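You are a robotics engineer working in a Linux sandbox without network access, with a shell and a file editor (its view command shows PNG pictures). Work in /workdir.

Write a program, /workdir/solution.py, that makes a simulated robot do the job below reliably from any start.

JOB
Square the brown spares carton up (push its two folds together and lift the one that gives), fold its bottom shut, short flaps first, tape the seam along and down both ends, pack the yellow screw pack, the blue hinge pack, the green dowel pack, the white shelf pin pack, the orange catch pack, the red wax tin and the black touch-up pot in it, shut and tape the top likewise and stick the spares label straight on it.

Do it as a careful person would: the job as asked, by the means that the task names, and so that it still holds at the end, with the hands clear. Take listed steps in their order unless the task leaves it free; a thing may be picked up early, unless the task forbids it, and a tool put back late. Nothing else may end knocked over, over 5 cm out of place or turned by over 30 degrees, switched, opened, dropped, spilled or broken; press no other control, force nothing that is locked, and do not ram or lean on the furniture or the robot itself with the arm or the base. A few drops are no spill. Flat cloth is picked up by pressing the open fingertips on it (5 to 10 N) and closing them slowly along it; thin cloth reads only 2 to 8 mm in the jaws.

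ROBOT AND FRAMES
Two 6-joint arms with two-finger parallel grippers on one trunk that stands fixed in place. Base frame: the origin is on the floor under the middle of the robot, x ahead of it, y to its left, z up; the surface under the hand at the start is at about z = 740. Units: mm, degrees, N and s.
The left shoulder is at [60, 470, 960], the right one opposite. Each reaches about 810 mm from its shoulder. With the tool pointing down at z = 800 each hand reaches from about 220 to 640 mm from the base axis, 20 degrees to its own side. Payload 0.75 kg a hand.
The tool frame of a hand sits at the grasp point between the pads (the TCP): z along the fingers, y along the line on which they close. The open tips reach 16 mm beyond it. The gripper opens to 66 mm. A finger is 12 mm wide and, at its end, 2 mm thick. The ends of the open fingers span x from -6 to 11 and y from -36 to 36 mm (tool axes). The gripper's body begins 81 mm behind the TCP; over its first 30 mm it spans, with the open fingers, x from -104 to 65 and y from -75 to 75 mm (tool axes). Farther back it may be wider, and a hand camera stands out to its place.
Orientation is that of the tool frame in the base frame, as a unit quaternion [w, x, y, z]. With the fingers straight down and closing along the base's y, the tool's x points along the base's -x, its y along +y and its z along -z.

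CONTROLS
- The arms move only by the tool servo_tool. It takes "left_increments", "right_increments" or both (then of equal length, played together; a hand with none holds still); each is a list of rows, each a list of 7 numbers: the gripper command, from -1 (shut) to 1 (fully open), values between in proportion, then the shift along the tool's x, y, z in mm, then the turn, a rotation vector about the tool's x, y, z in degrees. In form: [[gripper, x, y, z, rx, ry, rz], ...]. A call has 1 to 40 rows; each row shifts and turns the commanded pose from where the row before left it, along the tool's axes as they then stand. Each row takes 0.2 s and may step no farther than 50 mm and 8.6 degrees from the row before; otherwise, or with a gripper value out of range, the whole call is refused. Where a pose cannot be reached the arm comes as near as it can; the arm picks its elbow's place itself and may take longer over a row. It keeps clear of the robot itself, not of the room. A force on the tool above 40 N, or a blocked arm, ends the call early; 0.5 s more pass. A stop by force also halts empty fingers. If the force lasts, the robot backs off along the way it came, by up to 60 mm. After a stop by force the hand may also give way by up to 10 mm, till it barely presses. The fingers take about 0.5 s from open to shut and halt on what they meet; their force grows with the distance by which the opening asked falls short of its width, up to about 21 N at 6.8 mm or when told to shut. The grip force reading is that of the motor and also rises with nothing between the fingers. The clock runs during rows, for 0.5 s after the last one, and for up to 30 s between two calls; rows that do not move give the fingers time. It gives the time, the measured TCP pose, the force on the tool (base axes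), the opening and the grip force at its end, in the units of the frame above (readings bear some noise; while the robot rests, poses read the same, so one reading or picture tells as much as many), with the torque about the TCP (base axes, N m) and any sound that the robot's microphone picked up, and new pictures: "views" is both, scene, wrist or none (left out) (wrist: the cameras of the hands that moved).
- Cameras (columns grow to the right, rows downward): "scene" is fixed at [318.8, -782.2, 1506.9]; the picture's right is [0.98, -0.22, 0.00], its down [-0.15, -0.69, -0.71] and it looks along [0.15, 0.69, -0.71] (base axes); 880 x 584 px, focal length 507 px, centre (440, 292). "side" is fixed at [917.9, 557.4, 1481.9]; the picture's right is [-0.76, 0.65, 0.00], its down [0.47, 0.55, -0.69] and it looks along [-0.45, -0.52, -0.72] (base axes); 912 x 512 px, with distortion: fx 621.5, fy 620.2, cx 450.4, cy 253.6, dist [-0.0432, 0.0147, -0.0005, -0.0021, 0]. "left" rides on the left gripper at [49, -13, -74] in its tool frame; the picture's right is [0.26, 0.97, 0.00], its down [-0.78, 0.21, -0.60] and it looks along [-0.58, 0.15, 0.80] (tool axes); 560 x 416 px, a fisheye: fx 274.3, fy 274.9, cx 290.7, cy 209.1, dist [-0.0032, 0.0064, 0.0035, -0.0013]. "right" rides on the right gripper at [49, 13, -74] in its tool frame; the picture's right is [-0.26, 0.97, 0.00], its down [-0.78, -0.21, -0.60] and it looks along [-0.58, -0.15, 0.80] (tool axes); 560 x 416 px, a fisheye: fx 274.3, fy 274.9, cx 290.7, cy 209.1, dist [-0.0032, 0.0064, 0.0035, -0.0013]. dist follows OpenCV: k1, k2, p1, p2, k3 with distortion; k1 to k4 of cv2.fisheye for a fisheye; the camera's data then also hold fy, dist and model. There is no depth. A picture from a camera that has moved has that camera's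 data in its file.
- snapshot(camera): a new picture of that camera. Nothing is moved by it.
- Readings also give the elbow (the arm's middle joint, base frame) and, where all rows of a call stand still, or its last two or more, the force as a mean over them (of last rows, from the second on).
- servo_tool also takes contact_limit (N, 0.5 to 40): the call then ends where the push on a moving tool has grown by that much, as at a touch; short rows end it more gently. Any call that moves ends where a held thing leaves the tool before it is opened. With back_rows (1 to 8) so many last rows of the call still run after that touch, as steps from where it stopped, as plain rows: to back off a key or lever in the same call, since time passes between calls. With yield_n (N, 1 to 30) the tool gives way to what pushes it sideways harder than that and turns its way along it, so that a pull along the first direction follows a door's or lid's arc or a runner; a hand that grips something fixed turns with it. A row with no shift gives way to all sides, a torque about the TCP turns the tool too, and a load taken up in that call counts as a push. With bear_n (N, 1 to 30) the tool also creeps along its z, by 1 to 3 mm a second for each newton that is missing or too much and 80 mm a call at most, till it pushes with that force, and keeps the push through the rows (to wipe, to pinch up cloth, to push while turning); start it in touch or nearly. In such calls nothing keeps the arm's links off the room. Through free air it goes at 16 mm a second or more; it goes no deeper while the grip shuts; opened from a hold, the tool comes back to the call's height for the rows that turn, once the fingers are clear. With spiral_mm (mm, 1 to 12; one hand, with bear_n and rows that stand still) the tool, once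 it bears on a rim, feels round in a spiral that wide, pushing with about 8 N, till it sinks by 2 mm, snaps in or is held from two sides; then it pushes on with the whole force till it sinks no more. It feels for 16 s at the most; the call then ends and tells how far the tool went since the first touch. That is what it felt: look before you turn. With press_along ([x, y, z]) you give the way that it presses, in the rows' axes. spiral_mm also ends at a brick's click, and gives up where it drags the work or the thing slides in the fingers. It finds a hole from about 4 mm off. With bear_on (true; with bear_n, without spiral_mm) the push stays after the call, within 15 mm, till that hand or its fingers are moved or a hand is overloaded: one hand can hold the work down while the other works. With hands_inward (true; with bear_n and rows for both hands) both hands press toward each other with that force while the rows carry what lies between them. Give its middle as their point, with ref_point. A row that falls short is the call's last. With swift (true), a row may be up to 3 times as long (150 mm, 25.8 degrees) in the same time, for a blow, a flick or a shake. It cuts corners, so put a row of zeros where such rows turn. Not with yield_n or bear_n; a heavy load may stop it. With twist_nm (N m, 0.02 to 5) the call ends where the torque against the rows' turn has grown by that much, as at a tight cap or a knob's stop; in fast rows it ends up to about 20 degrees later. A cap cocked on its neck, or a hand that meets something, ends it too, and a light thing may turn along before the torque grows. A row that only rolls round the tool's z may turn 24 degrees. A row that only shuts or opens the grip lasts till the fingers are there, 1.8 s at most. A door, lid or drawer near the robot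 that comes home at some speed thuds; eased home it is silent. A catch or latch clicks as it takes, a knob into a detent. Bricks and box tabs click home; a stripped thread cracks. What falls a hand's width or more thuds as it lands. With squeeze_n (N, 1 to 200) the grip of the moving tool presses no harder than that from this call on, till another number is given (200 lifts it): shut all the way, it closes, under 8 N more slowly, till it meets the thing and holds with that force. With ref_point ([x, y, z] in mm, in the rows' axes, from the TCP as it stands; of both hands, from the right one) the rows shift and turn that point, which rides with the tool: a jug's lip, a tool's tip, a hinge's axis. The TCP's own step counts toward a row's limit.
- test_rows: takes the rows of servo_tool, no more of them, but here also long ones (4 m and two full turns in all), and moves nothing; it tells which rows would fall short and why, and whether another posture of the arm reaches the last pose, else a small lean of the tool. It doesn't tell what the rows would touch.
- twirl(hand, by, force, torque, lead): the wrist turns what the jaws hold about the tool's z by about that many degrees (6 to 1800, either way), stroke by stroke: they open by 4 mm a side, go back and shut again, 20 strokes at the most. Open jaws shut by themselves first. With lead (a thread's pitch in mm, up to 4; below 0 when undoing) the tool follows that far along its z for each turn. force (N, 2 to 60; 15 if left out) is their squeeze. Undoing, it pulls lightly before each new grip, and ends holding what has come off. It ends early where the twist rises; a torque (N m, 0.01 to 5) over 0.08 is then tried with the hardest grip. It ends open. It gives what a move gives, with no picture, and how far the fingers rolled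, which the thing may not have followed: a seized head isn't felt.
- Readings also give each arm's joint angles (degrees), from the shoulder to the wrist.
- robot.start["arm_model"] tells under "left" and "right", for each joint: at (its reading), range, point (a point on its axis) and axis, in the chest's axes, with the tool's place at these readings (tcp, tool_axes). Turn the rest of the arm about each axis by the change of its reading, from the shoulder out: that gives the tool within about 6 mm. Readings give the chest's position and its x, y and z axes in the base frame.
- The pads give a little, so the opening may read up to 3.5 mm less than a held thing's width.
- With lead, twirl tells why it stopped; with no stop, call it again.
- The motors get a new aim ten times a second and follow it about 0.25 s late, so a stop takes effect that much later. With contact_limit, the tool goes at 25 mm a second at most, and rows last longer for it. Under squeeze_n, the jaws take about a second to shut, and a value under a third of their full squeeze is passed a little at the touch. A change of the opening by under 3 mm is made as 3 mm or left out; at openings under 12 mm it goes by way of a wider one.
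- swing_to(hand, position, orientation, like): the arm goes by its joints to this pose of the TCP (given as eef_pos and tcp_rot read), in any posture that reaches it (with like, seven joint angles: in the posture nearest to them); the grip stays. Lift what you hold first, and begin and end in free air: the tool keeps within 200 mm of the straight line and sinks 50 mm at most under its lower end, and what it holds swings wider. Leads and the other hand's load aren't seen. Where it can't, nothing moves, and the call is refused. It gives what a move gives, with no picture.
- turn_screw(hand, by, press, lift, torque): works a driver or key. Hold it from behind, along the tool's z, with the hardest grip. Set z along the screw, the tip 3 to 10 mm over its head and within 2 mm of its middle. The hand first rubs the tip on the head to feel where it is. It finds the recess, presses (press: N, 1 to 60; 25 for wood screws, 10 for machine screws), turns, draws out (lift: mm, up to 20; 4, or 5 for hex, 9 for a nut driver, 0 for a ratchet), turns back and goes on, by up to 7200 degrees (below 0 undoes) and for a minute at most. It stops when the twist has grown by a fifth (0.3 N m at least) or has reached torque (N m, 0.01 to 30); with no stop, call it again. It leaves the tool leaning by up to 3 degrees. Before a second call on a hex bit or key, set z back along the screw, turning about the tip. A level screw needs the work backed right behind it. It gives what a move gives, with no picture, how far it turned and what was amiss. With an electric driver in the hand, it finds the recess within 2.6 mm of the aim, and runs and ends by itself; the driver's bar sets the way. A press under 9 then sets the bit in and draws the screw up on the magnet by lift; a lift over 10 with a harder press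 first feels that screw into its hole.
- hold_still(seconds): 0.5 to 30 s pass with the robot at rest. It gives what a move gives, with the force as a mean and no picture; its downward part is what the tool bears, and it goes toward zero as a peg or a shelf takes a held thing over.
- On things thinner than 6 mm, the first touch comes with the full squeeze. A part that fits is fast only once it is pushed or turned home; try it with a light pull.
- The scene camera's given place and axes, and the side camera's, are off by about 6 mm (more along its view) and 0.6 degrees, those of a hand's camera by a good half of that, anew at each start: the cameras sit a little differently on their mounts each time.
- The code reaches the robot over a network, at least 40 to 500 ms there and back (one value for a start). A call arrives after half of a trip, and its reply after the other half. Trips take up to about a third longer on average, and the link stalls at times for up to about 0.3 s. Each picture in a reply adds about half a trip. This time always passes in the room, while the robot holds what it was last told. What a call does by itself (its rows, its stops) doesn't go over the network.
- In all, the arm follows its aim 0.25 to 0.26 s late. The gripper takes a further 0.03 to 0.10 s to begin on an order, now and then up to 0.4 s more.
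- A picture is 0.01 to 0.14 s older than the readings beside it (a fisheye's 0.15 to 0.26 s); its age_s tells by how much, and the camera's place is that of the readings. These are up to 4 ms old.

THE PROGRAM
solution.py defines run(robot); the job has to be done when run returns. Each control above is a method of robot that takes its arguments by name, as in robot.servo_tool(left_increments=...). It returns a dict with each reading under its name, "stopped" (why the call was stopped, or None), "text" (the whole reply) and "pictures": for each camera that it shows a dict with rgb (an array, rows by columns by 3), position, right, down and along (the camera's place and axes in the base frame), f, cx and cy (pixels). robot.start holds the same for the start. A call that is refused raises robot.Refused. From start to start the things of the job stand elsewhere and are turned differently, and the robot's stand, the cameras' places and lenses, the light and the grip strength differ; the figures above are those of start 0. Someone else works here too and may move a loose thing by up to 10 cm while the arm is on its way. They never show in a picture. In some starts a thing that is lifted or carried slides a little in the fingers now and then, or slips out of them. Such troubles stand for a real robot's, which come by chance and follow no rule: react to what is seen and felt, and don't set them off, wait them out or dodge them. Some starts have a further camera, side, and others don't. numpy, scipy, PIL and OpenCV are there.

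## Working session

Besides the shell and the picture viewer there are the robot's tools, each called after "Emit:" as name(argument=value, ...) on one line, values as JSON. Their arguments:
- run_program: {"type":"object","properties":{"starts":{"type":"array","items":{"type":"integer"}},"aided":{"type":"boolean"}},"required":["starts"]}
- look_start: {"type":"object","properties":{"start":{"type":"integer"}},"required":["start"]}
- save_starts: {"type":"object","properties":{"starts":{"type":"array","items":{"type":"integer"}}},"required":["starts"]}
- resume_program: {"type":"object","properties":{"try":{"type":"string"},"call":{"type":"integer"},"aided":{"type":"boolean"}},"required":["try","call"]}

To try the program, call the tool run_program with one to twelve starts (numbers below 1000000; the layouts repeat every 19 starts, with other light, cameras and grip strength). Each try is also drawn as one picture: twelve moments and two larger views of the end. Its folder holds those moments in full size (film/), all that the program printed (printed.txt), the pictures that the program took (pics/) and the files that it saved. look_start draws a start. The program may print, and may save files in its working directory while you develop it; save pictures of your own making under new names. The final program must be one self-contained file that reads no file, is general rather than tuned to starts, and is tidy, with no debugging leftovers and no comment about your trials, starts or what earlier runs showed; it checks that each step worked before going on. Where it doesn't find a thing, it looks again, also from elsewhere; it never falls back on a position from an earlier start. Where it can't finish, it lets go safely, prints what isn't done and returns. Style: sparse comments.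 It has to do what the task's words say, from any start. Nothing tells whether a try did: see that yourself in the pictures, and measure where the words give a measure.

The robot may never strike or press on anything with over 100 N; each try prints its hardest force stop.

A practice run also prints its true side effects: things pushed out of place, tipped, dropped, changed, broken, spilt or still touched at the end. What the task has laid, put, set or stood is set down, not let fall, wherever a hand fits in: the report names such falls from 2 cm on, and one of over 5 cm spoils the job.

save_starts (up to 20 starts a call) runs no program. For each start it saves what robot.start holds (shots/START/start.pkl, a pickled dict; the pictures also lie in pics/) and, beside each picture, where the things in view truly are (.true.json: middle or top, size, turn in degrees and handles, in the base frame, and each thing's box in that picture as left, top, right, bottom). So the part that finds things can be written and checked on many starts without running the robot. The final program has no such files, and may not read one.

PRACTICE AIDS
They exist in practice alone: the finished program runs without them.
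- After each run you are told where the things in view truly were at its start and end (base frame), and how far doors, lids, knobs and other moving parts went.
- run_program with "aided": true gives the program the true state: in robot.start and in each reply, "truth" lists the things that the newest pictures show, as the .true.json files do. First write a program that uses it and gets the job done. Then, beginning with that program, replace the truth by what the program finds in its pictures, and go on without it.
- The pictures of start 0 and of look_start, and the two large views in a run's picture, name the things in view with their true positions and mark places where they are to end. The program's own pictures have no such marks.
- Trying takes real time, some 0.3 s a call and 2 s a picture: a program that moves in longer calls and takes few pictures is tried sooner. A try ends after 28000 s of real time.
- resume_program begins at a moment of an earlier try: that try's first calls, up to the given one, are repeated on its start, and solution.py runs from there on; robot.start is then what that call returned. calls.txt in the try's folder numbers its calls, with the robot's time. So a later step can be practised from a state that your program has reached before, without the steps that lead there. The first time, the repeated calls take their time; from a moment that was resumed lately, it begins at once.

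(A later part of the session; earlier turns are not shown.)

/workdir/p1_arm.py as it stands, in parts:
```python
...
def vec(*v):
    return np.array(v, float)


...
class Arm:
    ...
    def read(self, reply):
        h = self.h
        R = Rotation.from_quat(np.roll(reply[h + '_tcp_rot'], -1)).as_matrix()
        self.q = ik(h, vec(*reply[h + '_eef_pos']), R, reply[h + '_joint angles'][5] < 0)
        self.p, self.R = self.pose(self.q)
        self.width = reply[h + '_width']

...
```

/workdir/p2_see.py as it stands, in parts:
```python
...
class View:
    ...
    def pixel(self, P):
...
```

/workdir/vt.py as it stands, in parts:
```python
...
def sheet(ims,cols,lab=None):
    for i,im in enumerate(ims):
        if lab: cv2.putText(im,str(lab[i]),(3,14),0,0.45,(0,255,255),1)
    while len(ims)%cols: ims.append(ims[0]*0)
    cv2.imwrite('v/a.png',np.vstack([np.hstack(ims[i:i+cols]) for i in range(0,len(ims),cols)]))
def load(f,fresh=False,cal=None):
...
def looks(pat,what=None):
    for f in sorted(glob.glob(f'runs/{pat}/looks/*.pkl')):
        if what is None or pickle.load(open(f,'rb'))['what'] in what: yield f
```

```bash
cd /workdir && for s in 3 7 9 14 5; do echo == $s; grep -A1 -E " square_up " runs/063_start$s/trace.txt | grep -v '^--' | sed -E 's/square_up .{0,60} \| ([lr] )/\1/' | cut -c1-190; done; tail -4 runs/063_start0/trace.txt | cut -c1-260
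```

```text
== 3
219.3 l [328.4  40.9 814.9] miss [ 1.2 -0.6  2.3] F [1, -1, 3] w 0.0 | r [ 427.7 -211.9  837.5] miss [ 1.9  2.  -1. ] F [9, 3, -3] w 65.9  
      carton [484.  53. 742.] yaw -94 [('front bottom', 0), ('left bottom ', 0), ('right wall', 2), ('right bottom', 0), ('back bottom ', 0)]
223.2 l [329.2  39.9 764.8] miss [-0.1 -1.4  2.3] F [-2, 7, 6] w 0.0 | r [ 426.9 -212.1  767.3] miss [1.2 2.7 0.8] F [1, 1, 3] w 65.9  
      carton [484.  53. 742.] yaw -94 [('front bottom', 0), ('right wall', 2), ('right bottom', 0), ('left bottom ', 0), ('back bottom ', 0)]
225.9 l [329.   39.5 762.6] miss [-0.3 -1.8  0.1] F [-2, 6, 3] w 0.0 | r [ 424.3 -213.9  764.3] miss [-1.4  0.9 -2.2] F [4, 3, 2] w 65.9  
      carton [484.  53. 742.] yaw -94 [('front bottom', 0), ('right wall', 2), ('right bottom', 0), ('left bottom ', 0), ('back bottom ', 0)]
228.6 l [329.4  39.3 762.1] miss [ 0.1 -2.  -0.4] F [0, -2, 2] w 0.0 | r [ 423.8 -214.9  764.4] miss [-2.  -0.1 -2.2] F [-1, 1, 1] w 65.7  
      carton [484.  53. 742.] yaw -94 [('front bottom', 0), ('right wall', 2), ('right bottom', 0), ('left bottom ', 0), ('back bottom ', 0)]
231.2 l [330.6  40.7 763. ] miss [ 1.3 -0.6  0.5] F [1, -3, 1] w 0.0 | r [ 424.1 -217.1  764.2] miss [-1.7 -2.3 -2.3] F [-1, 0, -1] w 65.9  
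      carton [484.  53. 742.] yaw -94 [('front bottom', 0), ('right wall', 2), ('right bottom', 0), ('left bottom ', 0), ('back bottom ', 0)]
236.3 l [348.7  38.5 762.1] miss [-0.5 -1.4  6.5] F [0, -5, 21] w 0.0  
      carton [485.  53. 742.] yaw -94 [('front bottom', 0), ('left bottom ', 0), ('right wall', 2), ('right bottom', 0), ('back bottom ', 0)]
245.4 r [ 437.3 -175.6  873.3] miss [-0.2 -0.2 -3.3] F [4, 2, -6] w 65.9  
      carton [485.  53. 742.] yaw -94 [('front bottom', 0), ('left bottom ', 0), ('right wall', 2), ('right bottom', 0)]
255.8 r [454.6  50.9 893.3] miss [1.3 1.4 3.4] F [-8, -8, 2] w 65.9  
      carton [485.  53. 742.] yaw -94 [('front bottom', 0), ('left bottom ', 0), ('back bottom ', 0), ('right bottom', 0)]
279.9 r [ 441.5 -135.6  916.2] miss [ 1.3  1.2 -2.6] F [7, 4, -4] w 65.9  
      carton [485.  53. 742.] yaw -94 [('front bottom', 0), ('left bottom ', 0), ('back bottom ', 0), ('right wall', 2)]
284.9 l [278.4  59.4 987.4] miss [-1.6 -0.5 -2.6] F [1, -1, -7] w 0.0 | r [ 441.5 -186.  1028.5] miss [ 1.3  0.8 -0.4] F [0, 2, -5] w 65.9  
      carton [398.  78. 908.] yaw -97 [('front bottom', 0), ('left bottom ', 1), ('back bottom ', 0), ('right wall', 10)]
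== 7
178.9 l [328.3  19.9 813.5] miss [-0.4 -1.1  0.9] F [-2, 9, 4] w 0.0 | r [ 451.3 -223.2  838.1] miss [ 1.   0.9 -0.4] F [9, 4, -3] w 65.9  
      carton [481.  41. 742.] yaw -88 [('front bottom', 0), ('left bottom ', 0), ('right wall', 2), ('right bottom', 0), ('back bottom ', 0)]
182.1 l [330.2  18.  764.5] miss [-0.5 -3.2  1.9] F [-3, 10, 5] w 0.0 | r [ 451.7 -223.2  768.9] miss [1.3 1.9 2.4] F [1, 0, 3] w 65.9  
      carton [481.  41. 742.] yaw -88 [('front bottom', 0), ('right wall', 2), ('right bottom', 0), ('left bottom ', 0), ('back bottom ', 0)]
184.1 l [331.7  18.6 764.7] miss [ 1.  -2.5  2.1] F [-2, 3, 5] w 0.0 | r [ 450.4 -223.   766.8] miss [0.1 2.1 0.3] F [1, 1, 4] w 65.9  
      carton [481.  41. 742.] yaw -88 [('front bottom', 0), ('right wall', 2), ('right bottom', 0), ('left bottom ', 0), ('back bottom ', 0)]
186.1 l [331.6  19.1 764.1] miss [ 1.  -2.   1.5] F [1, -2, 2] w 0.0 | r [ 449.1 -225.9  765. ] miss [-1.2 -0.8 -1.5] F [2, 1, 2] w 65.9  
      carton [481.  41. 742.] yaw -88 [('front bottom', 0), ('right wall', 2), ('right bottom', 0), ('left bottom ', 0), ('back bottom ', 0)]
188.0 l [331.3  21.1 762.4] miss [ 0.7 -0.  -0.1] F [0, -3, 2] w 0.0 | r [ 449.1 -226.2  764.8] miss [-1.2 -1.1 -1.7] F [-1, 1, 2] w 65.9  
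      carton [481.  41. 742.] yaw -88 [('front bottom', 0), ('right wall', 2), ('right bottom', 0), ('left bottom ', 0), ('back bottom ', 0)]
192.4 l [347.5  23.4 755.4] miss [-3.2  1.8 -0.2] F [-2, -1, 20] w 0.0  
      carton [486.  40. 742.] yaw -89 [('front bottom', 0), ('left bottom ', 0), ('right wall', 2), ('right bottom', 0), ('back bottom ', 0)]
200.9 r [ 461.  -189.7  873. ] miss [ 2.5 -5.  -3.6] F [5, 1, -4] w 65.9  
      carton [487.  41. 742.] yaw -89 [('front bottom', 0), ('right wall', 39), ('left bottom ', 0), ('right bottom', 0), ('back bottom ', 0)]
210.5 r [459.   37.3 897.5] miss [ 5.7 -3.3  7.6] F [-12, -15, 8] w 65.9  
      carton [487.  42. 742.] yaw -89 [('front bottom', 0), ('right bottom', 0), ('right wall', 135), ('back bottom ', 0)]
233.9 r [ 458.1 -144.3  917.6] miss [ 0.6  1.7 -1.3] F [8, 4, -3] w 65.9  
      carton [488.  43. 742.] yaw -88 [('front bottom', 0), ('right wall', 94), ('right bottom', 0), ('back bottom ', 0), ('left bottom ', 0)]
238.3 l [279.9  54.5 987.6] miss [-0.1 -0.3 -2.4] F [1, 0, -8] w 0.0 | r [ 457.7 -193.9 1030.4] miss [0.1 2.2 1.5] F [3, 0, -5] w 65.9  
      carton [408.  73. 924.] yaw -88 [('front bottom', -3), ('right bottom', 0), ('right wall', 92), ('left bottom ', 0), ('back bottom ', 0)]
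== 9
167.8 l [324.6  17.1 813.8] miss [-0.4 -1.2  1.3] F [-2, 9, 4] w 0.0 | r [ 449.4 -225.5  837.1] miss [ 1.4  0.7 -1.4] F [10, 4, -3] w 65.6  
      carton [481.  44. 742.] yaw -88 [('front bottom', 0), ('left bottom ', 0), ('right wall', 2), ('right bottom', 0), ('back bottom ', 0)]
170.3 l [325.8  16.5 764.7] miss [-1.2 -1.8  2.1] F [-2, 7, 5] w 0.0 | r [ 450.2 -225.8  768.4] miss [2.1 1.5 1.8] F [1, 0, 3] w 65.6  
      carton [481.  44. 742.] yaw -88 [('front bottom', 0), ('right wall', 2), ('right bottom', 0), ('left bottom ', 0), ('back bottom ', 0)]
171.6 l [327.6  17.2 763.4] miss [ 0.7 -1.1  0.8] F [-3, 6, 4] w 0.0 | r [ 447.6 -227.1  765.8] miss [-0.5  0.2 -0.7] F [4, 2, 3] w 65.6  
      carton [481.  44. 742.] yaw -88 [('front bottom', 0), ('right wall', 2), ('right bottom', 0), ('left bottom ', 0), ('back bottom ', 0)]
172.9 l [327.3  18.2 762.3] miss [ 0.3 -0.1 -0.2] F [-2, 6, 3] w 0.0  
      carton [481.  44. 742.] yaw -88 [('front bottom', 0), ('right wall', 2), ('right bottom', 0), ('left bottom ', 0), ('back bottom ', 0)]
176.4 l [343.4  17.5 753.4] miss [-3.5 -1.4 -2.1] F [-2, -3, 16] w 0.0  
      carton [488.  41. 742.] yaw -88 [('front bottom', 0), ('right bottom', 0), ('left bottom ', 0), ('right wall', 2), ('back bottom ', 0)]
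184.3 r [ 458.9 -192.8  871.4] miss [ 3.  -6.1 -5.2] F [6, 1, -5] w 66.0  
      carton [489.  43. 742.] yaw -88 [('front bottom', 0), ('right wall', 38), ('left bottom ', 0), ('right bottom', 0), ('back bottom ', 0)]
193.2 r [454.2  35.2 898. ] miss [ 4.7 -3.3  8.2] F [-13, -16, 9] w 65.3  
      carton [491.  45. 744.] yaw -87 [('front bottom', 2), ('right bottom', 0), ('right wall', 135), ('back bottom ', 0)]
215.7 r [ 456.1 -148.   916.2] miss [ 1.2  0.2 -2.7] F [6, 3, -4] w 65.6  
      carton [491.  46. 742.] yaw -87 [('front bottom', 0), ('right bottom', 0), ('right wall', 93), ('back bottom ', 0), ('left bottom ', 0)]
219.4 l [279.2  50.4 988. ] miss [-0.8 -2.5 -2. ] F [1, 0, -4] w 0.0 | r [ 457.1 -196.7 1027.1] miss [ 2.3  1.4 -1.8] F [-1, 0, -5] w 65.6  
      carton [355.  73. 859.] yaw -88 [('front bottom', -1), ('right bottom', 0), ('left bottom ', 0), ('back bottom ', 0), ('right wall', 86)]
== 14
190.9 l [326.7  59.7 814.5] miss [-0.1 -2.5  1.9] F [1, -1, 4] w 0.0 | r [ 451.4 -180.7  840.9] miss [2.3 1.9 2.4] F [5, 1, 2] w 65.8  
      carton [481.  89. 742.] yaw -89 [('front bottom', 0), ('left bottom ', 0), ('right wall', 2), ('right bottom', 0), ('back bottom ', 0)]
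193.6 l [328.5  57.7 763.6] miss [-0.4 -4.6  1. ] F [-3, 6, 4] w 0.0 | r [ 450.5 -180.7  769.1] miss [1.3 2.9 2.6] F [2, 2, 3] w 65.8  
      carton [481.  89. 742.] yaw -89 [('front bottom', 0), ('right wall', 2), ('right bottom', 0), ('left bottom ', 0), ('back bottom ', 0)]
195.0 l [329.   59.1 763.3] miss [ 0.2 -3.2  0.7] F [-1, -2, 1] w 0.0 | r [ 448.1 -182.1  765.9] miss [-1.   1.5 -0.6] F [1, 1, 2] w 65.8  
      carton [481.  89. 742.] yaw -89 [('front bottom', 0), ('right wall', 2), ('right bottom', 0), ('left bottom ', 0), ('back bottom ', 0)]
196.5 l [329.2  61.9 761. ] miss [ 0.4 -0.5 -1.6] F [1, -3, 0] w 0.0 | r [ 446.1 -184.6  764.5] miss [-3. -1. -2.] F [-5, -2, 3] w 65.8  
      carton [481.  89. 742.] yaw -89 [('front bottom', 0), ('right wall', 2), ('right bottom', 0), ('left bottom ', 0), ('back bottom ', 0)]
197.9 l [328.7  63.8 759.8] miss [-0.1  1.4 -2.8] F [2, -5, -2] w 0.0 | r [ 447.8 -183.9  764.4] miss [-1.4 -0.3 -2.1] F [0, 1, 1] w 65.8  
      carton [481.  89. 742.] yaw -89 [('front bottom', 0), ('right wall', 2), ('right bottom', 0), ('left bottom ', 0), ('back bottom ', 0)]
201.8 l [345.9  62.6 760.4] miss [-2.9 -0.2  4.8] F [-2, 0, 19] w 0.0  
      carton [489.  85. 742.] yaw -89 [('front bottom', 0), ('left bottom ', 0), ('right bottom', 0), ('right wall', 2), ('back bottom ', 0)]
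209.8 r [ 462.2 -151.1  873.2] miss [ 5.  -7.9 -3.4] F [7, 2, -4] w 65.9  
      carton [490.  89. 742.] yaw -88 [('front bottom', 0), ('left bottom ', 0), ('right wall', 38), ('right bottom', 0), ('back bottom ', 0)]
218.9 r [457.6  79.  896.8] miss [ 6.1 -3.2  6.9] F [-14, -15, 7] w 65.8  
      carton [491.  91. 742.] yaw -87 [('front bottom', 0), ('right bottom', 0), ('right wall', 135), ('back bottom ', 0)]
241.7 r [ 456.6 -103.7  916.6] miss [ 0.5  0.8 -2.3] F [9, 5, -4] w 65.8  
      carton [492.  92. 742.] yaw -87 [('front bottom', 0), ('right bottom', 0), ('right wall', 94), ('left bottom ', 0), ('back bottom ', 0)]
245.5 l [280.   96.5 988.3] miss [ 0.   0.1 -1.7] F [1, 0, -6] w 0.0 | r [ 457.4 -152.9 1027.8] miss [ 1.3  1.6 -1. ] F [-1, 0, -6] w 65.8  
      carton [490.  93. 742.] yaw -87 [('back bottom ', 0), ('left bottom ', 0), ('right bottom', 0), ('right wall', 93)]
== 5
188.8 l [327.9  36.2 811.8] miss [-0.3  0.9 -0.7] F [-2, 6, 3] w 0.0 | r [ 441.7 -213.2  837.8] miss [ 1.2  1.2 -0.7] F [8, 3, -2] w 65.5  
      carton [483.  54. 742.] yaw -91 [('front bottom', 0), ('left bottom ', 0), ('right wall', 2), ('right bottom', 0), ('back bottom ', 0)]
192.3 l [329.  32. 763.] miss [-1.2 -3.3  0.4] F [-2, 5, 4] w 0.0 | r [ 441.6 -213.4  766.3] miss [ 1.2  1.9 -0.3] F [0, 0, 4] w 65.5  
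      carton [483.  54. 742.] yaw -91 [('front bottom', 0), ('right wall', 2), ('right bottom', 0), ('left bottom ', 0), ('back bottom ', 0)]
194.5 l [331.6  31.5 763.8] miss [ 1.4 -3.7  1.2] F [0, -5, 1] w 0.0 | r [ 440.4 -214.1  765.4] miss [-0.1  1.3 -1.1] F [3, 2, 2] w 65.5  
      carton [483.  54. 742.] yaw -91 [('front bottom', 0), ('right wall', 2), ('right bottom', 0), ('left bottom ', 0), ('back bottom ', 0)]
197.0 l [330.7  35.3 762.3] miss [ 0.5  0.  -0.3] F [0, 0, 2] w 0.0 | r [ 439.8 -215.3  765. ] miss [-0.7  0.1 -1.5] F [3, 3, -1] w 65.5  
      carton [483.  54. 742.] yaw -91 [('front bottom', 0), ('right wall', 2), ('right bottom', 0), ('left bottom ', 0), ('back bottom ', 0)]
199.2 r [ 439.4 -216.2  764.6] miss [-1.1 -0.9 -1.9] F [5, 3, 1] w 65.3  
      carton [483.  54. 742.] yaw -91 [('front bottom', 0), ('right wall', 2), ('right bottom', 0), ('left bottom ', 0), ('back bottom ', 0)]
203.9 l [347.8  38.4 754.9] miss [-2.4  3.5 -0.7] F [-1, -5, 17] w 0.0  
      carton [489.  54. 742.] yaw -93 [('front bottom', 0), ('left bottom ', 0), ('right wall', 2), ('right bottom', 0), ('back bottom ', 0)]
212.8 r [ 453.5 -184.3  870.4] miss [ 3.5 -9.  -6.2] F [4, 0, -5] w 65.9  
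      carton [490.  55. 742.] yaw -92 [('front bottom', 0), ('right wall', 36), ('left bottom ', 0), ('right bottom', 0), ('back bottom ', 0)]
222.7 r [459.2  47.7 896.3] miss [ 5.7 -2.4  6.5] F [-9, -12, 6] w 65.6  
      carton [491.  57. 742.] yaw -92 [('front bottom', 0), ('right bottom', 0), ('right wall', 135), ('back bottom ', 0)]
246.4 r [ 452.5 -136.3  917.8] miss [ 1.9  0.4 -1. ] F [9, 4, -4] w 65.5  
      carton [491.  58. 742.] yaw -92 [('front bottom', 0), ('right wall', 94), ('right bottom', 0), ('back bottom ', 0), ('left bottom ', 0)]
251.0 l [280.1  61.4 987. ] miss [ 0.1 -1.3 -3. ] F [1, 0, -6] w 0.0 | r [ 452.8 -186.  1027.6] miss [ 2.1  0.7 -1.3] F [0, 0, -5] w 65.5  
      carton [489.  59. 742.] yaw -92 [('back bottom ', 0), ('right bottom', 0), ('right wall', 93), ('left bottom ', 0)]
167.4 drag_flat bot.go(press(C.pose, 150), press(C.pose, 35), settle=1) | l [386.5  60.4 793.8] miss [ 1.3 -2.1  3.3] F [2, -2, 4] w 0.0 | r [ 363.1 -188.8  794.4] miss [-0.5  1.3  4. ] F [2, 2, 3] w 0.0  
168.6 drag_flat bot.go(press(C.pose, 150), press(C.pose, 35), settle=1) | l [386.6  62.6 790.9] miss [1.3 0.1 0.5] F [2, -2, 3] w 0.0 | r [ 362.8 -190.5  787.7] miss [-0.8 -0.5 -2.8] F [0, 0, 3] w 0.0  
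171.2 drag_flat bot.go(press(C.pose, 12), press(C.pose, 12, 7), step=6) | l [385.5  62.9 771.4] miss [0.3 0.4 3.9] F [-1, 1, 17] w 0.0 | r [ 363.4 -190.9  769.4] miss [-0.1 -0.8  2. ] F [-9, -9, 28] w 0.0  
172.7 drag_flat bot.go(*(press(p, 12, 7) for p in steps(C.pose, goal, 8)), s | l [386.3  63.9 769.5] miss [0. 0. 0.] F [2, -1, 0] w 0.0 | r [ 367.6 -189.3  771.2] miss [0. 0. 0.] F [2, 1, 0] w 0.0  stopped in row 3 (right hand): the force on the tool passed it
```

```bash
cd /workdir && export OMP_NUM_THREADS=1 && cat > t13.py <<'E'
"t13.py RUNPAT : pictures of the last look"
exec(open('vt.py').read())
ims=[];lab=[]
for pat in sys.argv[1].split(','):
    f=list(looks(pat))[int(sys.argv[2]) if len(sys.argv)>2 else -1]; bot,views,d=load(f)
    for v in views:
        if len(sys.argv)>3 and v.name not in sys.argv[3].split(','): continue
        ims.append(cv2.resize(v.rgb[...,::-1],(520,370),interpolation=cv2.INTER_AREA)); lab.append(pat+' '+v.name)
sheet(ims,3,lab)
E
python t13.py 063_start3,063_start7 -1 left,side,scene
python - <<'E'
import pickle,glob,numpy as np
np.set_printoptions(precision=1,suppress=True)
for s in (3,7,9,14,5):
    print(s)
    for f in sorted(glob.glob(f'runs/063_start{s}/reel/*.pkl'))[:11]:
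        d=pickle.load(open(f,'rb')); p,R=d['hands']['left']; tip=p+R@[0,-2,16]
        if tip[0]>345 and tip[2]<760: print('  ',f[-10:],tip)
E
```

```text
3
   0236.3.pkl [358.9  37.7 749.7]
   0245.4.pkl [359.   37.7 749.7]
   0255.8.pkl [359.   37.8 749.7]
   0279.9.pkl [359.   37.8 749.7]
7
   0192.4.pkl [357.6  23.7 742.8]
   0200.9.pkl [358.6  24.2 742.2]
   0210.5.pkl [359.1  24.6 742.1]
   0233.9.pkl [359.5  25.  742.1]
9
   0176.4.pkl [353.5  17.8 740.9]
   0184.3.pkl [354.6  18.3 741. ]
   0193.2.pkl [356.9  20.1 740.7]
   0215.7.pkl [357.2  20.3 740.8]
14
   0201.8.pkl [356.1  62.8 747.9]
   0209.8.pkl [356.7  66.7 741.6]
   0218.9.pkl [358.   68.1 741.5]
   0241.7.pkl [358.6  68.3 741.6]
5
   0203.9.pkl [357.9  38.4 742.3]
   0212.8.pkl [358.8  38.8 742.2]
   0222.7.pkl [360.1  39.7 742.2]
   0246.4.pkl [360.5  40.1 742.2]
```

View /workdir/v/a.png

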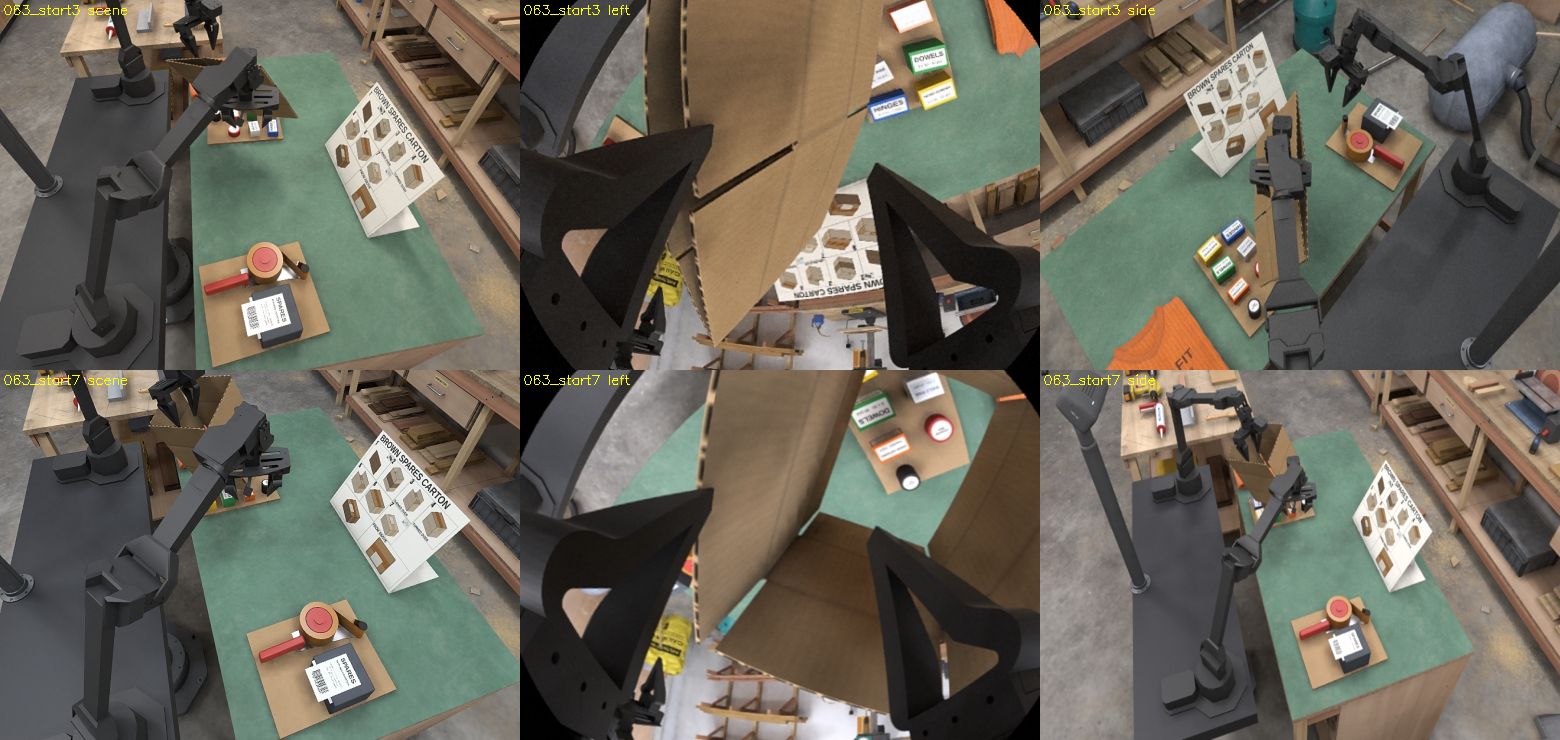

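```bash
cd /workdir && export OMP_NUM_THREADS=1 && python - <<'E'
exec(open('vt.py').read())
ims=[];lab=[]
for pat in ('063_start3','063_start7'):
    f=list(looks(pat))[-1]; bot,views,d=load(f); a=bot.left
    for v in views:
        if v.name in('left','scene','right'):
            c=v.pixel(a.p+a.R@vec(0,-33,12)); r=45 if v.name=='left' else 22; s=200/r
            im=cv2.warpAffine((255*(v.rgb[...,::-1]/255.)**0.6).astype(np.uint8),np.array([[s,0,200-s*c[0]],[0,s,200-s*c[1]]]),(400,400),flags=cv2.INTER_CUBIC); ims.append(im); lab.append(pat+v.name)
    t=d['truth']; 
    for k in('front bottom flap','left bottom flap'):
        if k in t: print(pat,k,t[k])
    print(a.p,a.R)
sheet(ims,3,lab)
E
```

```text
063_start3 front bottom flap {'name': 'brown spares carton front bottom flap', 'centre': [330.0, 179.0, 1071.0], 'handles': [[286.0, 200.0, 1091.0]], 'moves': 'turns', 'axis': [-0.67, 0.7, -0.24], 'pivot': [351.0, 188.0, 1035.0], 'now': -0.0, 'shut_open': [90.0, 0.0]}
063_start3 left bottom flap {'name': 'brown spares carton left bottom flap', 'centre': [316.0, 217.0, 1068.0], 'handles': [[319.0, 194.0, 1105.0]], 'moves': 'turns', 'axis': [0.75, -0.59, 0.31], 'pivot': [338.0, 225.0, 1031.0], 'now': -0.2, 'shut_open': [90.0, 0.0]}
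[ 366.3  201.2 1129.7] [[-0.6  0.8  0.2]
 [ 0.7  0.6 -0.2]
 [-0.3 -0.  -1. ]]
063_start7 front bottom flap {'name': 'brown spares carton front bottom flap', 'centre': [345.0, 182.0, 1073.0], 'handles': [[304.0, 207.0, 1094.0]], 'moves': 'turns', 'axis': [-0.64, 0.73, -0.26], 'pivot': [365.0, 186.0, 1035.0], 'now': -3.8, 'shut_open': [90.0, 0.0]}
063_start7 left bottom flap {'name': 'brown spares carton left bottom flap', 'centre': [323.0, 337.0, 1067.0], 'handles': [[324.0, 356.0, 1107.0]], 'moves': 'turns', 'axis': [0.6, 0.74, 0.32], 'pivot': [341.0, 339.0, 1028.0], 'now': -0.1, 'shut_open': [90.0, 0.0]}
[ 366.7  196.2 1127.5] [[-0.6  0.8  0.2]
 [ 0.7  0.6 -0.2]
 [-0.3 -0.  -1. ]]
```

View /workdir/v/a.png

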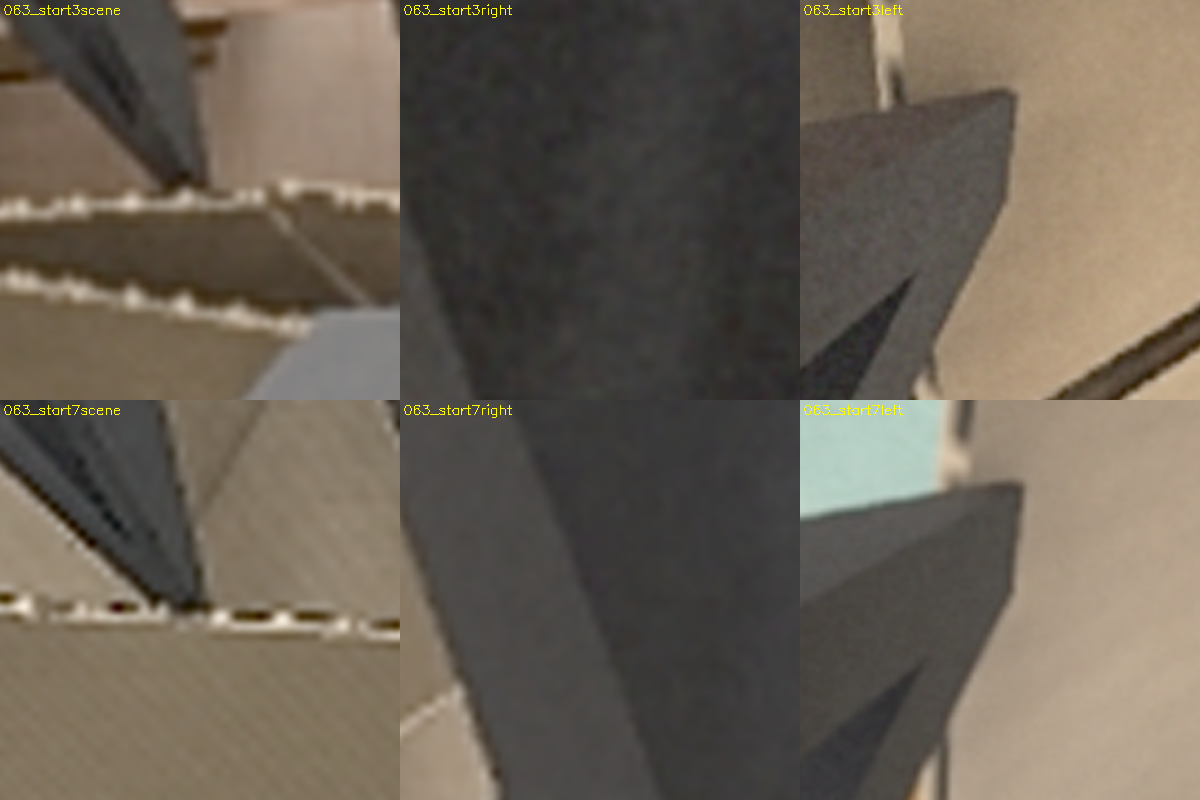

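```bash
cd /workdir && for s in 0 3 7 9 14 5; do echo == $s; grep -E " drag_flat bot.go\((press\(C.pose, 12|\*)" runs/063_start$s/trace.txt | sed -E 's/drag_flat .{0,60} \| ([lr] )/\1/' | cut -c1-150; done; grep -n "ledge\|pierc\|hook" old/*.py | head
```

```text
== 0
171.2 l [385.5  62.9 771.4] miss [0.3 0.4 3.9] F [-1, 1, 17] w 0.0 | r [ 363.4 -190.9  769.4] miss [-0.1 -0.8  2. ] F [-9, -9, 28] w 0.0  
172.7 l [386.3  63.9 769.5] miss [0. 0. 0.] F [2, -1, 0] w 0.0 | r [ 367.6 -189.3  771.2] miss [0. 0. 0.] F [2, 1, 0] w 0.0  stopped in row 3 (right h
== 3
173.9 l [432.6  58.  767.2] miss [-0.9 -0.4 -0.2] F [0, 1, 14] w 0.0 | r [ 422.8 -195.4  770.9] miss [-0.9 -0.4  3.4] F [-4, -3, 20] w 0.0  
176.2 l [454.9  87.9 767.3] miss [-6.3 -8.4 -0.1] F [4, -8, 6] w 0.0 | r [ 450.5 -165.4  770.8] miss [ 7.  -8.9  3.4] F [-8, -12, 18] w 0.0  
199.0 l [455.6  89.6 768.4] miss [-1.6  0.4  0.9] F [1, -1, 10] w 0.0 | r [ 451.3 -163.4  770.5] miss [-0.1  0.8  3.1] F [-1, -2, 14] w 0.0  
200.6 l [455.3  89.7 767.2] miss [-5.9 -6.6 -0.2] F [6, -10, 5] w 0.0 | r [ 451.4 -163.4  771.2] miss [ 7.9 -6.9  3.8] F [3, -1, 14] w 0.0  
== 7
160.9 l [463.9  84.  768.6] miss [-0.1  0.8  1.2] F [-3, 5, 11] w 0.0 | r [ 462.8 -170.4  769.7] miss [-0.8 -0.1  2.3] F [-4, -5, 18] w 0.0  
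162.3 l [457.9  86.3 769.6] miss [-0.4 -4.5  2.1] F [9, -10, 4] w 0.0 | r [ 465.6 -170.   769.2] miss [ 7.4 -7.2  1.7] F [-1, -5, 14] w 0.0  
== 9
147.7 l [379.3  57.1 768. ] miss [-0.8  0.2  0.5] F [0, 2, 14] w 0.0 | r [ 441.  -188.5  770.5] miss [0.2 0.7 3.1] F [-9, -5, 22] w 0.0  
152.5 l [451.8  81.4 767. ] miss [-6.4 -5.3 -0.5] F [-9, 5, 12] w 0.0 | r [ 463.2 -170.7  771.1] miss [ 5.  -4.   3.7] F [-9, -9, 18] w 0.0  
== 14
150.3 l [369.9  76.2 767.4] miss [-1.   0.9 -0.1] F [1, 1, 12] w 0.0 | r [ 422.5 -171.7  770.4] miss [-0.5  1.1  2.9] F [-6, -4, 19] w 0.0  
155.9 l [452.4 123.3 766.7] miss [-5.8 -7.5 -0.8] F [-7, 2, 10] w 0.0 | r [ 461.6 -129.2  770.9] miss [ 3.4 -6.4  3.4] F [-9, -11, 15] w 0.0  
174.4 l [451.6 120.4 767.3] miss [-1.4 -2.4 -0.2] F [-3, 2, 13] w 0.0 | r [ 461.9 -130.7  770.3] miss [ 0.  -0.2  2.9] F [-4, -3, 20] w 0.0  
175.7 l [450.8 121.  767.3] miss [-7.4 -9.7 -0.1] F [0, -5, 7] w 0.0 | r [ 463.2 -130.2  770.2] miss [ 5.  -7.4  2.7] F [-11, -13, 19] w 0.0  
== 5
167.4 l [422.  113.6 767.7] miss [-1.2 -0.9  0.3] F [2, -2, 13] w 0.0 | r [ 374.8 -134.3  771.7] miss [0.1 0.  4.2] F [-2, -1, 19] w 0.0  
171.2 l [460.3  95.5 767.4] miss [ 2.   4.7 -0.1] F [-10, 13, 15] w 0.0 | r [ 454.8 -156.4  771.6] miss [-3.4  6.4  4.1] F [-12, -6, 16] w 0.0  
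old/p3_job_v1.py:48:    """The left hand pins the lower flap's ledge; the right pushes the far fold in and lifts it."""
old/p3_job_v1.py:51:    def ledge(v, z, force=0):
old/p3_job_v1.py:60:    bot.go({'left': ledge(-146, 60), 'right': fork(299, 70, 14)})
old/p3_job_v1.py:61:    bot.go({'left': ledge(-144, 10), 'right': fork(299, 3, 14)}, step=12, settle=3)
old/p3_job_v1.py:62:    bot.move('left', ledge(-132, 10), ledge(-124, 3), ledge(-124, 3, 12), step=3)
```

```bash
cd /workdir && grep -A400 " take_gun " runs/063_start14/trace.txt | sed -E "s/ (tape|take_gun|put_gun) (.{0,34}).* \| ([lr] \[)/ \2 \3/; s/\('([a-z]+) bottom? ?[a-z]*', /(\1 /g; s/\('right wall', /(sh /" | awk '/^ +carton/{c=$0; sub(/^ +carton/,"C",c); sub(/\[\(.*/,"",c); printf "  %s",c; next} /^ +roller/{sub(/^ +/,""); printf " %s",$0; next} {printf "\n%s",$0}' | sed -E 's/ +/ /g' | cut -c1-250
```

```text
444.5 bot.move('right', (G.at(0, 20, 150 r [ 316.9 -371.1 823. ] miss [1.5 1.1 0. ] F [0, 2, 4] w 55.9 C [ 311. -175. 876.] yaw -32 roller [ 298.7 -116.9 -148.4] grip [ 2.6 -1.6 45. ] phi 84.0 twist 5.4
445.9 bot.move('right', (G.at(0, 20, 150 r [ 315.1 -373.3 821.5] miss [-0.3 -1.2 -1.5] F [4, 3, 3] w 55.9 C [ 311. -176. 876.] yaw -32 roller [ 298.7 -116.9 -148.4] grip [ 0.5 -3.5 43.5] phi 84.2 twist 5.4
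448.2 bot.move('right', (G.o, R), step=1 r [ 313.9 -374.7 777.4] miss [-1.5 -2.5 -0.6] F [-1, 0, 4] w 55.9 C [ 311. -176. 876.] yaw -32 roller [ 298.7 -116.9 -148.3] grip [-0.9 -4.6 -0.6] phi 84.3 twist 0.4
449.6 bot.move('right', (G.o, R), step=1 r [ 313.5 -374.8 776. ] miss [-1.9 -2.6 -2. ] F [-1, -1, 2] w 55.9 C [ 311. -176. 876.] yaw -32 roller [ 298.7 -116.9 -148.4] grip [-1.3 -4.6 -2. ] phi 84.5 twist 0.4
451.7 bot.jaws(['right'], -1) r [ 313.4 -374.1 776. ] miss [-2. -1.9 -2. ] F [-4, -1, 2] w 21.7 C [ 311. -176. 876.] yaw -32 roller [ 300.6 -118.1 -148.4] grip [-1.9 -1.8 -2. ] phi 84.5 twist 0.5
461.6 bot.move('right', *way, (way[-1][0 r [ 368.4 -358.1 1063.2] miss [-0.8 0.3 -1.9] F [0, 0, -10] w 21.6 C [ 311. -176. 876.] yaw -32 roller [ 213.8 -207.7 -98.9] grip [-9.1 -2.2 -7.8] phi 32.0 twist -0.7
470.4 bot.move('right', *gun.way_to(B), r [ 544.9 -208. 1116.7] miss [-1.8 0.3 3.7] F [-11, -5, -8] w 21.6 C [ 311. -176. 876.] yaw -32 roller [183.3 5.6 -54.8] grip [-9.5 2.7 -9. ] phi 32.1 twist -0.2
472.7 roll((165, low, 3), step=10, settl r [ 521. -192.4 1114. ] miss [ 2.4 -1.5 -3.8] F [11, 5, -1] w 21.6 C [ 311. -176. 876.] yaw -32 roller [166.4 3.8 -58.8] grip [-9.7 2.1 -8.9] phi 32.2 twist -0.7
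474.1 roll((165, low, 3), step=10, settl r [ 518. -191.3 1113.6] miss [-0.6 -0.3 -4.2] F [5, 2, -8] w 21.6 C [ 311. -176. 876.] yaw -32 roller [164.6 0.5 -59. ] grip [-9.5 2.1 -8.9] phi 32.4 twist -0.2
476.7 roll((150, low, 3), step=10, settl r [ 506.1 -182.3 1113.3] miss [0.6 1.7 0.3] F [15, 7, 2] w 21.6 C [ 311. -176. 876.] yaw -32 roller [149.7 1.7 -59. ] grip [-9.1 2.2 -8.9] phi 32.0 twist -0.4
478.1 roll((150, low, 3), step=10, settl r [ 504. -183.3 1113.7] miss [-1.5 0.7 0.7] F [15, 8, 2] w 21.6 C [ 311. -176. 876.] yaw -32 roller [148.5 -0.2 -59. ] grip [-9.5 2.2 -8.9] phi 31.8 twist -0.4
480.8 roll((a, low, 3), (a, low, 3, -3)) r [ 488.2 -178.4 1118.3] miss [ 1. -5.7 5.8] F [-9, -8, -12] w 22.8 C [ 311. -176. 876.] yaw -32 roller [133.9 -9.5 -56.1] grip [-11.2 3.5 -9.2] phi 30.3 twist 6.1
482.4 roll((a, low, 3, -3)) r [ 489.1 -178.5 1117. ] miss [ 5.3 -7.9 4.5] F [18, 3, 2] w 22.8 C [ 311. -176. 876.] yaw -32 roller [134.8 -8.7 -57.1] grip [-10.9 3.4 -9.1] phi 30.4 twist 6.2
484.1 roll((a, low, 3, -3)) r [ 488.5 -178.4 1114.7] miss [ 8.1 -9.9 2.2] F [18, 2, 2] w 22.8 C [ 311. -176. 876.] yaw -32 roller [133.9 -8.5 -59.1] grip [-10.6 3.6 -9.4] phi 30.1 twist 6.0
485.7 roll((a, low, 3, -3)) r [ 486.8 -177.5 1115. ] miss [ 9.8 -11.1 2.4] F [21, 4, 3] w 22.8 C [ 311. -176. 876.] yaw -32 roller [132.6 -8.4 -59.1] grip [-10.9 3.1 -8.9] phi 30.4 twist 5.6
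487.3 roll((a, low, 3, -3)) r [ 485.1 -177.2 1114.9] miss [ 11.4 -12.9 2.4] F [20, 3, 2] w 23.0 C [ 311. -176. 876.] yaw -32 roller [133.6 -9.3 -59.3] grip [-10.8 3.8 -8.5] phi 30.5 twist 6.1
491.3 roll((a, -30, 4, -3, 1), (a, -12, r [ 477.9 -172.4 1157.8] miss [ 10.4 -13. 4. ] F [-8, -14, -15] w 23.0 rip C [ 311. -176. 876.] yaw -32 roller [135.2 -19.1 -16.2] grip [-11. 3.6 -8.7] phi 30.6 twist 6.5
495.4 roll((140, -10, 3), (144, 8, 0)) r [ 509.1 -186.5 1176.4] miss [-2.7 0.2 3.8] F [-18, -8, -17] w 21.8 C [ 311. -176. 876.] yaw -32 roller [150.9 8.9 1.5] grip [-11.8 2.6 -10.6] phi 26.9 twist 0.7
498.2 roll((136, 25, -3), (112, 25, -6)) r [ 507.3 -184.5 1182.3] miss [ 1.8 -1.6 -2.8] F [8, 5, 1] w 21.8 C [ 311. -176. 876.] yaw -32 roller [124.2 25.5 11.7] grip [-11.5 2.4 -9.9] phi 27.2 twist 0.8
500.9 roll((112, 14, -6), (112, 14, -6, r [ 509.8 -185.6 1162. ] miss [ 2.7 -1.7 -11.9] F [-9, -5, -8] w 21.8 C [ 311. -176. 876.] yaw -32 roller [141.9 3.6 -11.9] grip [-11.8 3.3 -9.8] phi 27.4 twist 1.4
507.1 roll((100, 14, -6, -1.2, -7), (0, r [ 444.3 -157.2 1161.8] miss [ 34.9 -33.8 -12.4] F [12, -8, -8] w 33.0 rip C [ 310. -177. 876.] yaw -32 roller [136.2 -9.9 -15.2] grip [-15.5 2.7 -9.9] phi 24.5 twist 16.1
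511.6 bot.move('left', hold_shut(B, 0, 4 l [ 380.4 120. 1035.3] miss [ 2. -0.3 -1.2] F [5, -7, 1] w 65.9 rip, snap C [319. -60. 876.] yaw 8 roller [ -6.6 18.9 -13.4] grip [-19.3 2.5 -9. ] phi 20.9 twist 0.4
516.6 roll((-85, 14, -6, -1.2, -7)) r [ 337.5 -76.2 1159.4] miss [ 0.4 2.5 -14.8] F [11, 12, 6] w 21.7 C [318. -9. 876.] yaw 10 roller [-85.2 19.8 -18.8] grip [-20.1 2.8 -8.5] phi 20.9 twist 0.3
519.6 bot.move('left', (B.at(-20, 200, 1 l [400.2 -51.5 990.9] miss [-0.1 -4.2 2.5] F [-6, 10, -2] w 0.0 C [318. -9. 876.] yaw 10 roller [-87.5 18.2 -17.4] grip [-19.2 2.2 -8.1] phi 21.4 twist -0.2
522.9 bot.move('left', steady(B, 3), ste l [394.6 -43.5 918.5] miss [ -5.7 3.8 -22.9] F [2, -2, 7] w 0.0 C [317. -9. 876.] yaw 10 roller [-82.4 13.6 -20.6] grip [-20. 2.8 -8.8] phi 21.7 twist 0.9
525.3 roll((-106, 14, -6, -1.2, -7)) r [ 332.2 -74.3 1158.1] miss [ 13. -6.7 -16.1] F [13, 8, 3] w 21.7 C [317. -8. 876.] yaw 10 roller [-81.9 11.4 -21.8] grip [-20. 3.2 -7.7] phi 22.7 twist 1.3
527.8 roll((-112, 14, -6, 0, -2), (-116, r [ 316.6 -65. 1175.7] miss [ 4.9 -2. -8.3] F [-3, -6, -13] w 21.8 C [316. -6. 876.] yaw 8 roller [-104.4 7. -3.2] grip [-19.8 3.1 -7.8] phi 25.0 twist 2.1
538.7 roll((-130, 24, 20), (-140, 18, 40 r [ 134.2 45.9 1148.3] miss [ 0.3 -1.1 1.5] F [3, -20, -13] w 21.6 C [316. -6. 876.] yaw 8 roller [-118.1 16.9 15. ] grip [-18.7 2.2 -6.9] phi 26.2 twist -0.6
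544.5 roll((-150, 4, 54), (-154, -24, 54 r [ 88.5 75.6 1080.3] miss [ 4.9 -2.5 12.8] F [3, -12, 1] w 22.3 C [316. -6. 876.] yaw 8 roller [-108.7 27.7 15. ] grip [-18.7 2.1 -6.5] phi 26.7 twist 4.7
547.4 roll((-134, -18, 54), (-134, -18, r [ 114.7 62.7 1076.3] miss [11.9 -3.5 -0.8] F [-4, 14, -2] w 21.7 C [316. -6. 876.] yaw 8 roller [-88.9 9.3 -5.1] grip [-19.8 1.6 -7.4] phi 25.9 twist -1.1
549.4 roll((-134, -30, 54, 3, -1)) r [ 116.6 62.3 1068.3] miss [14.8 -4.6 4.8] F [6, -22, -6] w 21.6 C [316. -6. 876.] yaw 8 roller [-87.6 3.2 -12.6] grip [-19.1 2. -7. ] phi 26.1 twist -0.8
552.3 roll((-134, low - 3, 54, 3, -1)) r [ 118.1 61.5 1037.6] miss [16.3 -5.3 5.1] F [-5, 19, 4] w 21.8 C [316. -6. 876.] yaw 8 roller [-79.8 -18.5 -31.4] grip [-19.1 1.3 -6.7] phi 30.8 twist 0.9
555.5 roll((-134, low - 3, 45, 3, 0)) r [ 138.8 48. 1058.9] miss [11.2 -2.9 -0.7] F [-4, 20, 0] w 21.7 C [316. -6. 876.] yaw 8 roller [-83.2 -24.5 -44.2] grip [-19.4 2.2 -5.8] phi 32.7 twist 0.4
558.8 roll((-134, low - 3, 35, 2, 0)) r [ 162.9 30.6 1078.5] miss [ 5.6 -1.9 -2.2] F [-2, 19, 0] w 21.6 C [316. -6. 876.] yaw 8 roller [-89. -23.6 -55.9] grip [-19.6 2.4 -5.9] phi 32.6 twist 0.2
561.0 roll((-165, low + 2, 30)) r [ 148.4 39.8 1093.2] miss [ 4.2 -0.9 1. ] F [0, 5, -2] w 21.6 C [310. 7. 876.] yaw 0 roller [-140.1 -20.3 -62. ] grip [-19.8 2.3 -5.3] phi 32.5 twist -0.2
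567.1 bot.move('left', steady(B, 3), ste l [ 328.4 398.6 1062.9] miss [-1.6 -1.4 2.9] F [6, -3, 2] w 65.9 C [309. 10. 876.] yaw -1 roller [-148.4 -18.5 -63.1] grip [-19.2 2. -5.7] phi 32.6 twist -0.6
574.1 bot.move('right', gun.on(B, -170, r [ 465.7 -311.6 1210. ] miss [ 0.2 -0.6 0.4] F [-14, -1, -16] w 21.6 C [309. 11. 876.] yaw -1 roller [ 171. -153.8 29.3] grip [-20.8 2.6 -7. ] phi 32.7 twist -0.2
586.0 bot.move('right', *gun.way_to(B)[: r [ 425. -353.1 1049.5] miss [ 1.3 -1.8 -1.3] F [12, 3, 0] w 21.7 C [309. 11. 876.] yaw -1 roller [ 304.3 -135. -103.2] grip [-20.9 -2.2 -10.2] phi 12.8 twist -0.7
594.9 bot.move('right', *way, (gun.home. r [ 316. -371.8 775.3] miss [0.6 0.4 0.3] F [-2, 0, 12] w 21.7 C [309. 11. 876.] yaw -1 roller [ 310.9 -113.5 -143.2] grip [-10.5 -2.2 -0.3] phi 85.6 twist -0.4
598.2 bot.jaws(['right'], 0.7) r [ 315.8 -372.3 775.2] miss [ 0.4 -0.1 0.2] F [0, -1, -1] w 55.7 C [309. 11. 876.] yaw -1 roller [ 309.7 -111.6 -148.2] grip [-10.6 -1.5 -2.8] phi 83.9 twist 0.1
601.8 bot.move('right', (gun.home.at(0, r [ 312.4 -352.6 926.2] miss [ 0.3 -0.2 -1.8] F [1, -2, -5] w 55.7 C [309. 11. 876.] yaw -1 roller [ 309.7 -111.6 -149.2] grip [-10.9 19.7 148. ] phi 79.6 twist 25.3
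607.5 find withdraw(bot, post) | l [ 310.9 165. 1152.1] miss [ 0.1 -1.4 -0.5] F [-5, 4, -5] w 65.9 | r [ 450.3 -360.1 1151.2] miss [-1.2 -1.3 -1.4] F [-12, 0, -7] w 65.7 
615.0 find withdraw(bot, post) | l [ 232. 49.9 1213.9] miss [ 0.6 1. -0.6] F [-3, 12, -12] w 65.9 | r [ 323.4 -297.1 1215. ] miss [-0.5 -0.4 0.4] F [0, -1, -6] w 65.7 
```

```bash
cd /workdir && export OMP_NUM_THREADS=1 && python t11.py '063_start*' 'tape gun' x all 2>&1 | cut -c1-150
```

```text
start14 tape g 6 | [1, -2, 0] 0.64 0.73 | [1, -2, 0] 0.74 0.74 0.5s
start5/ tape g 6 | [367, -399, 5] 0.54 0.24 | [367, -399, 5] 0.54 0.24 0.5s
```

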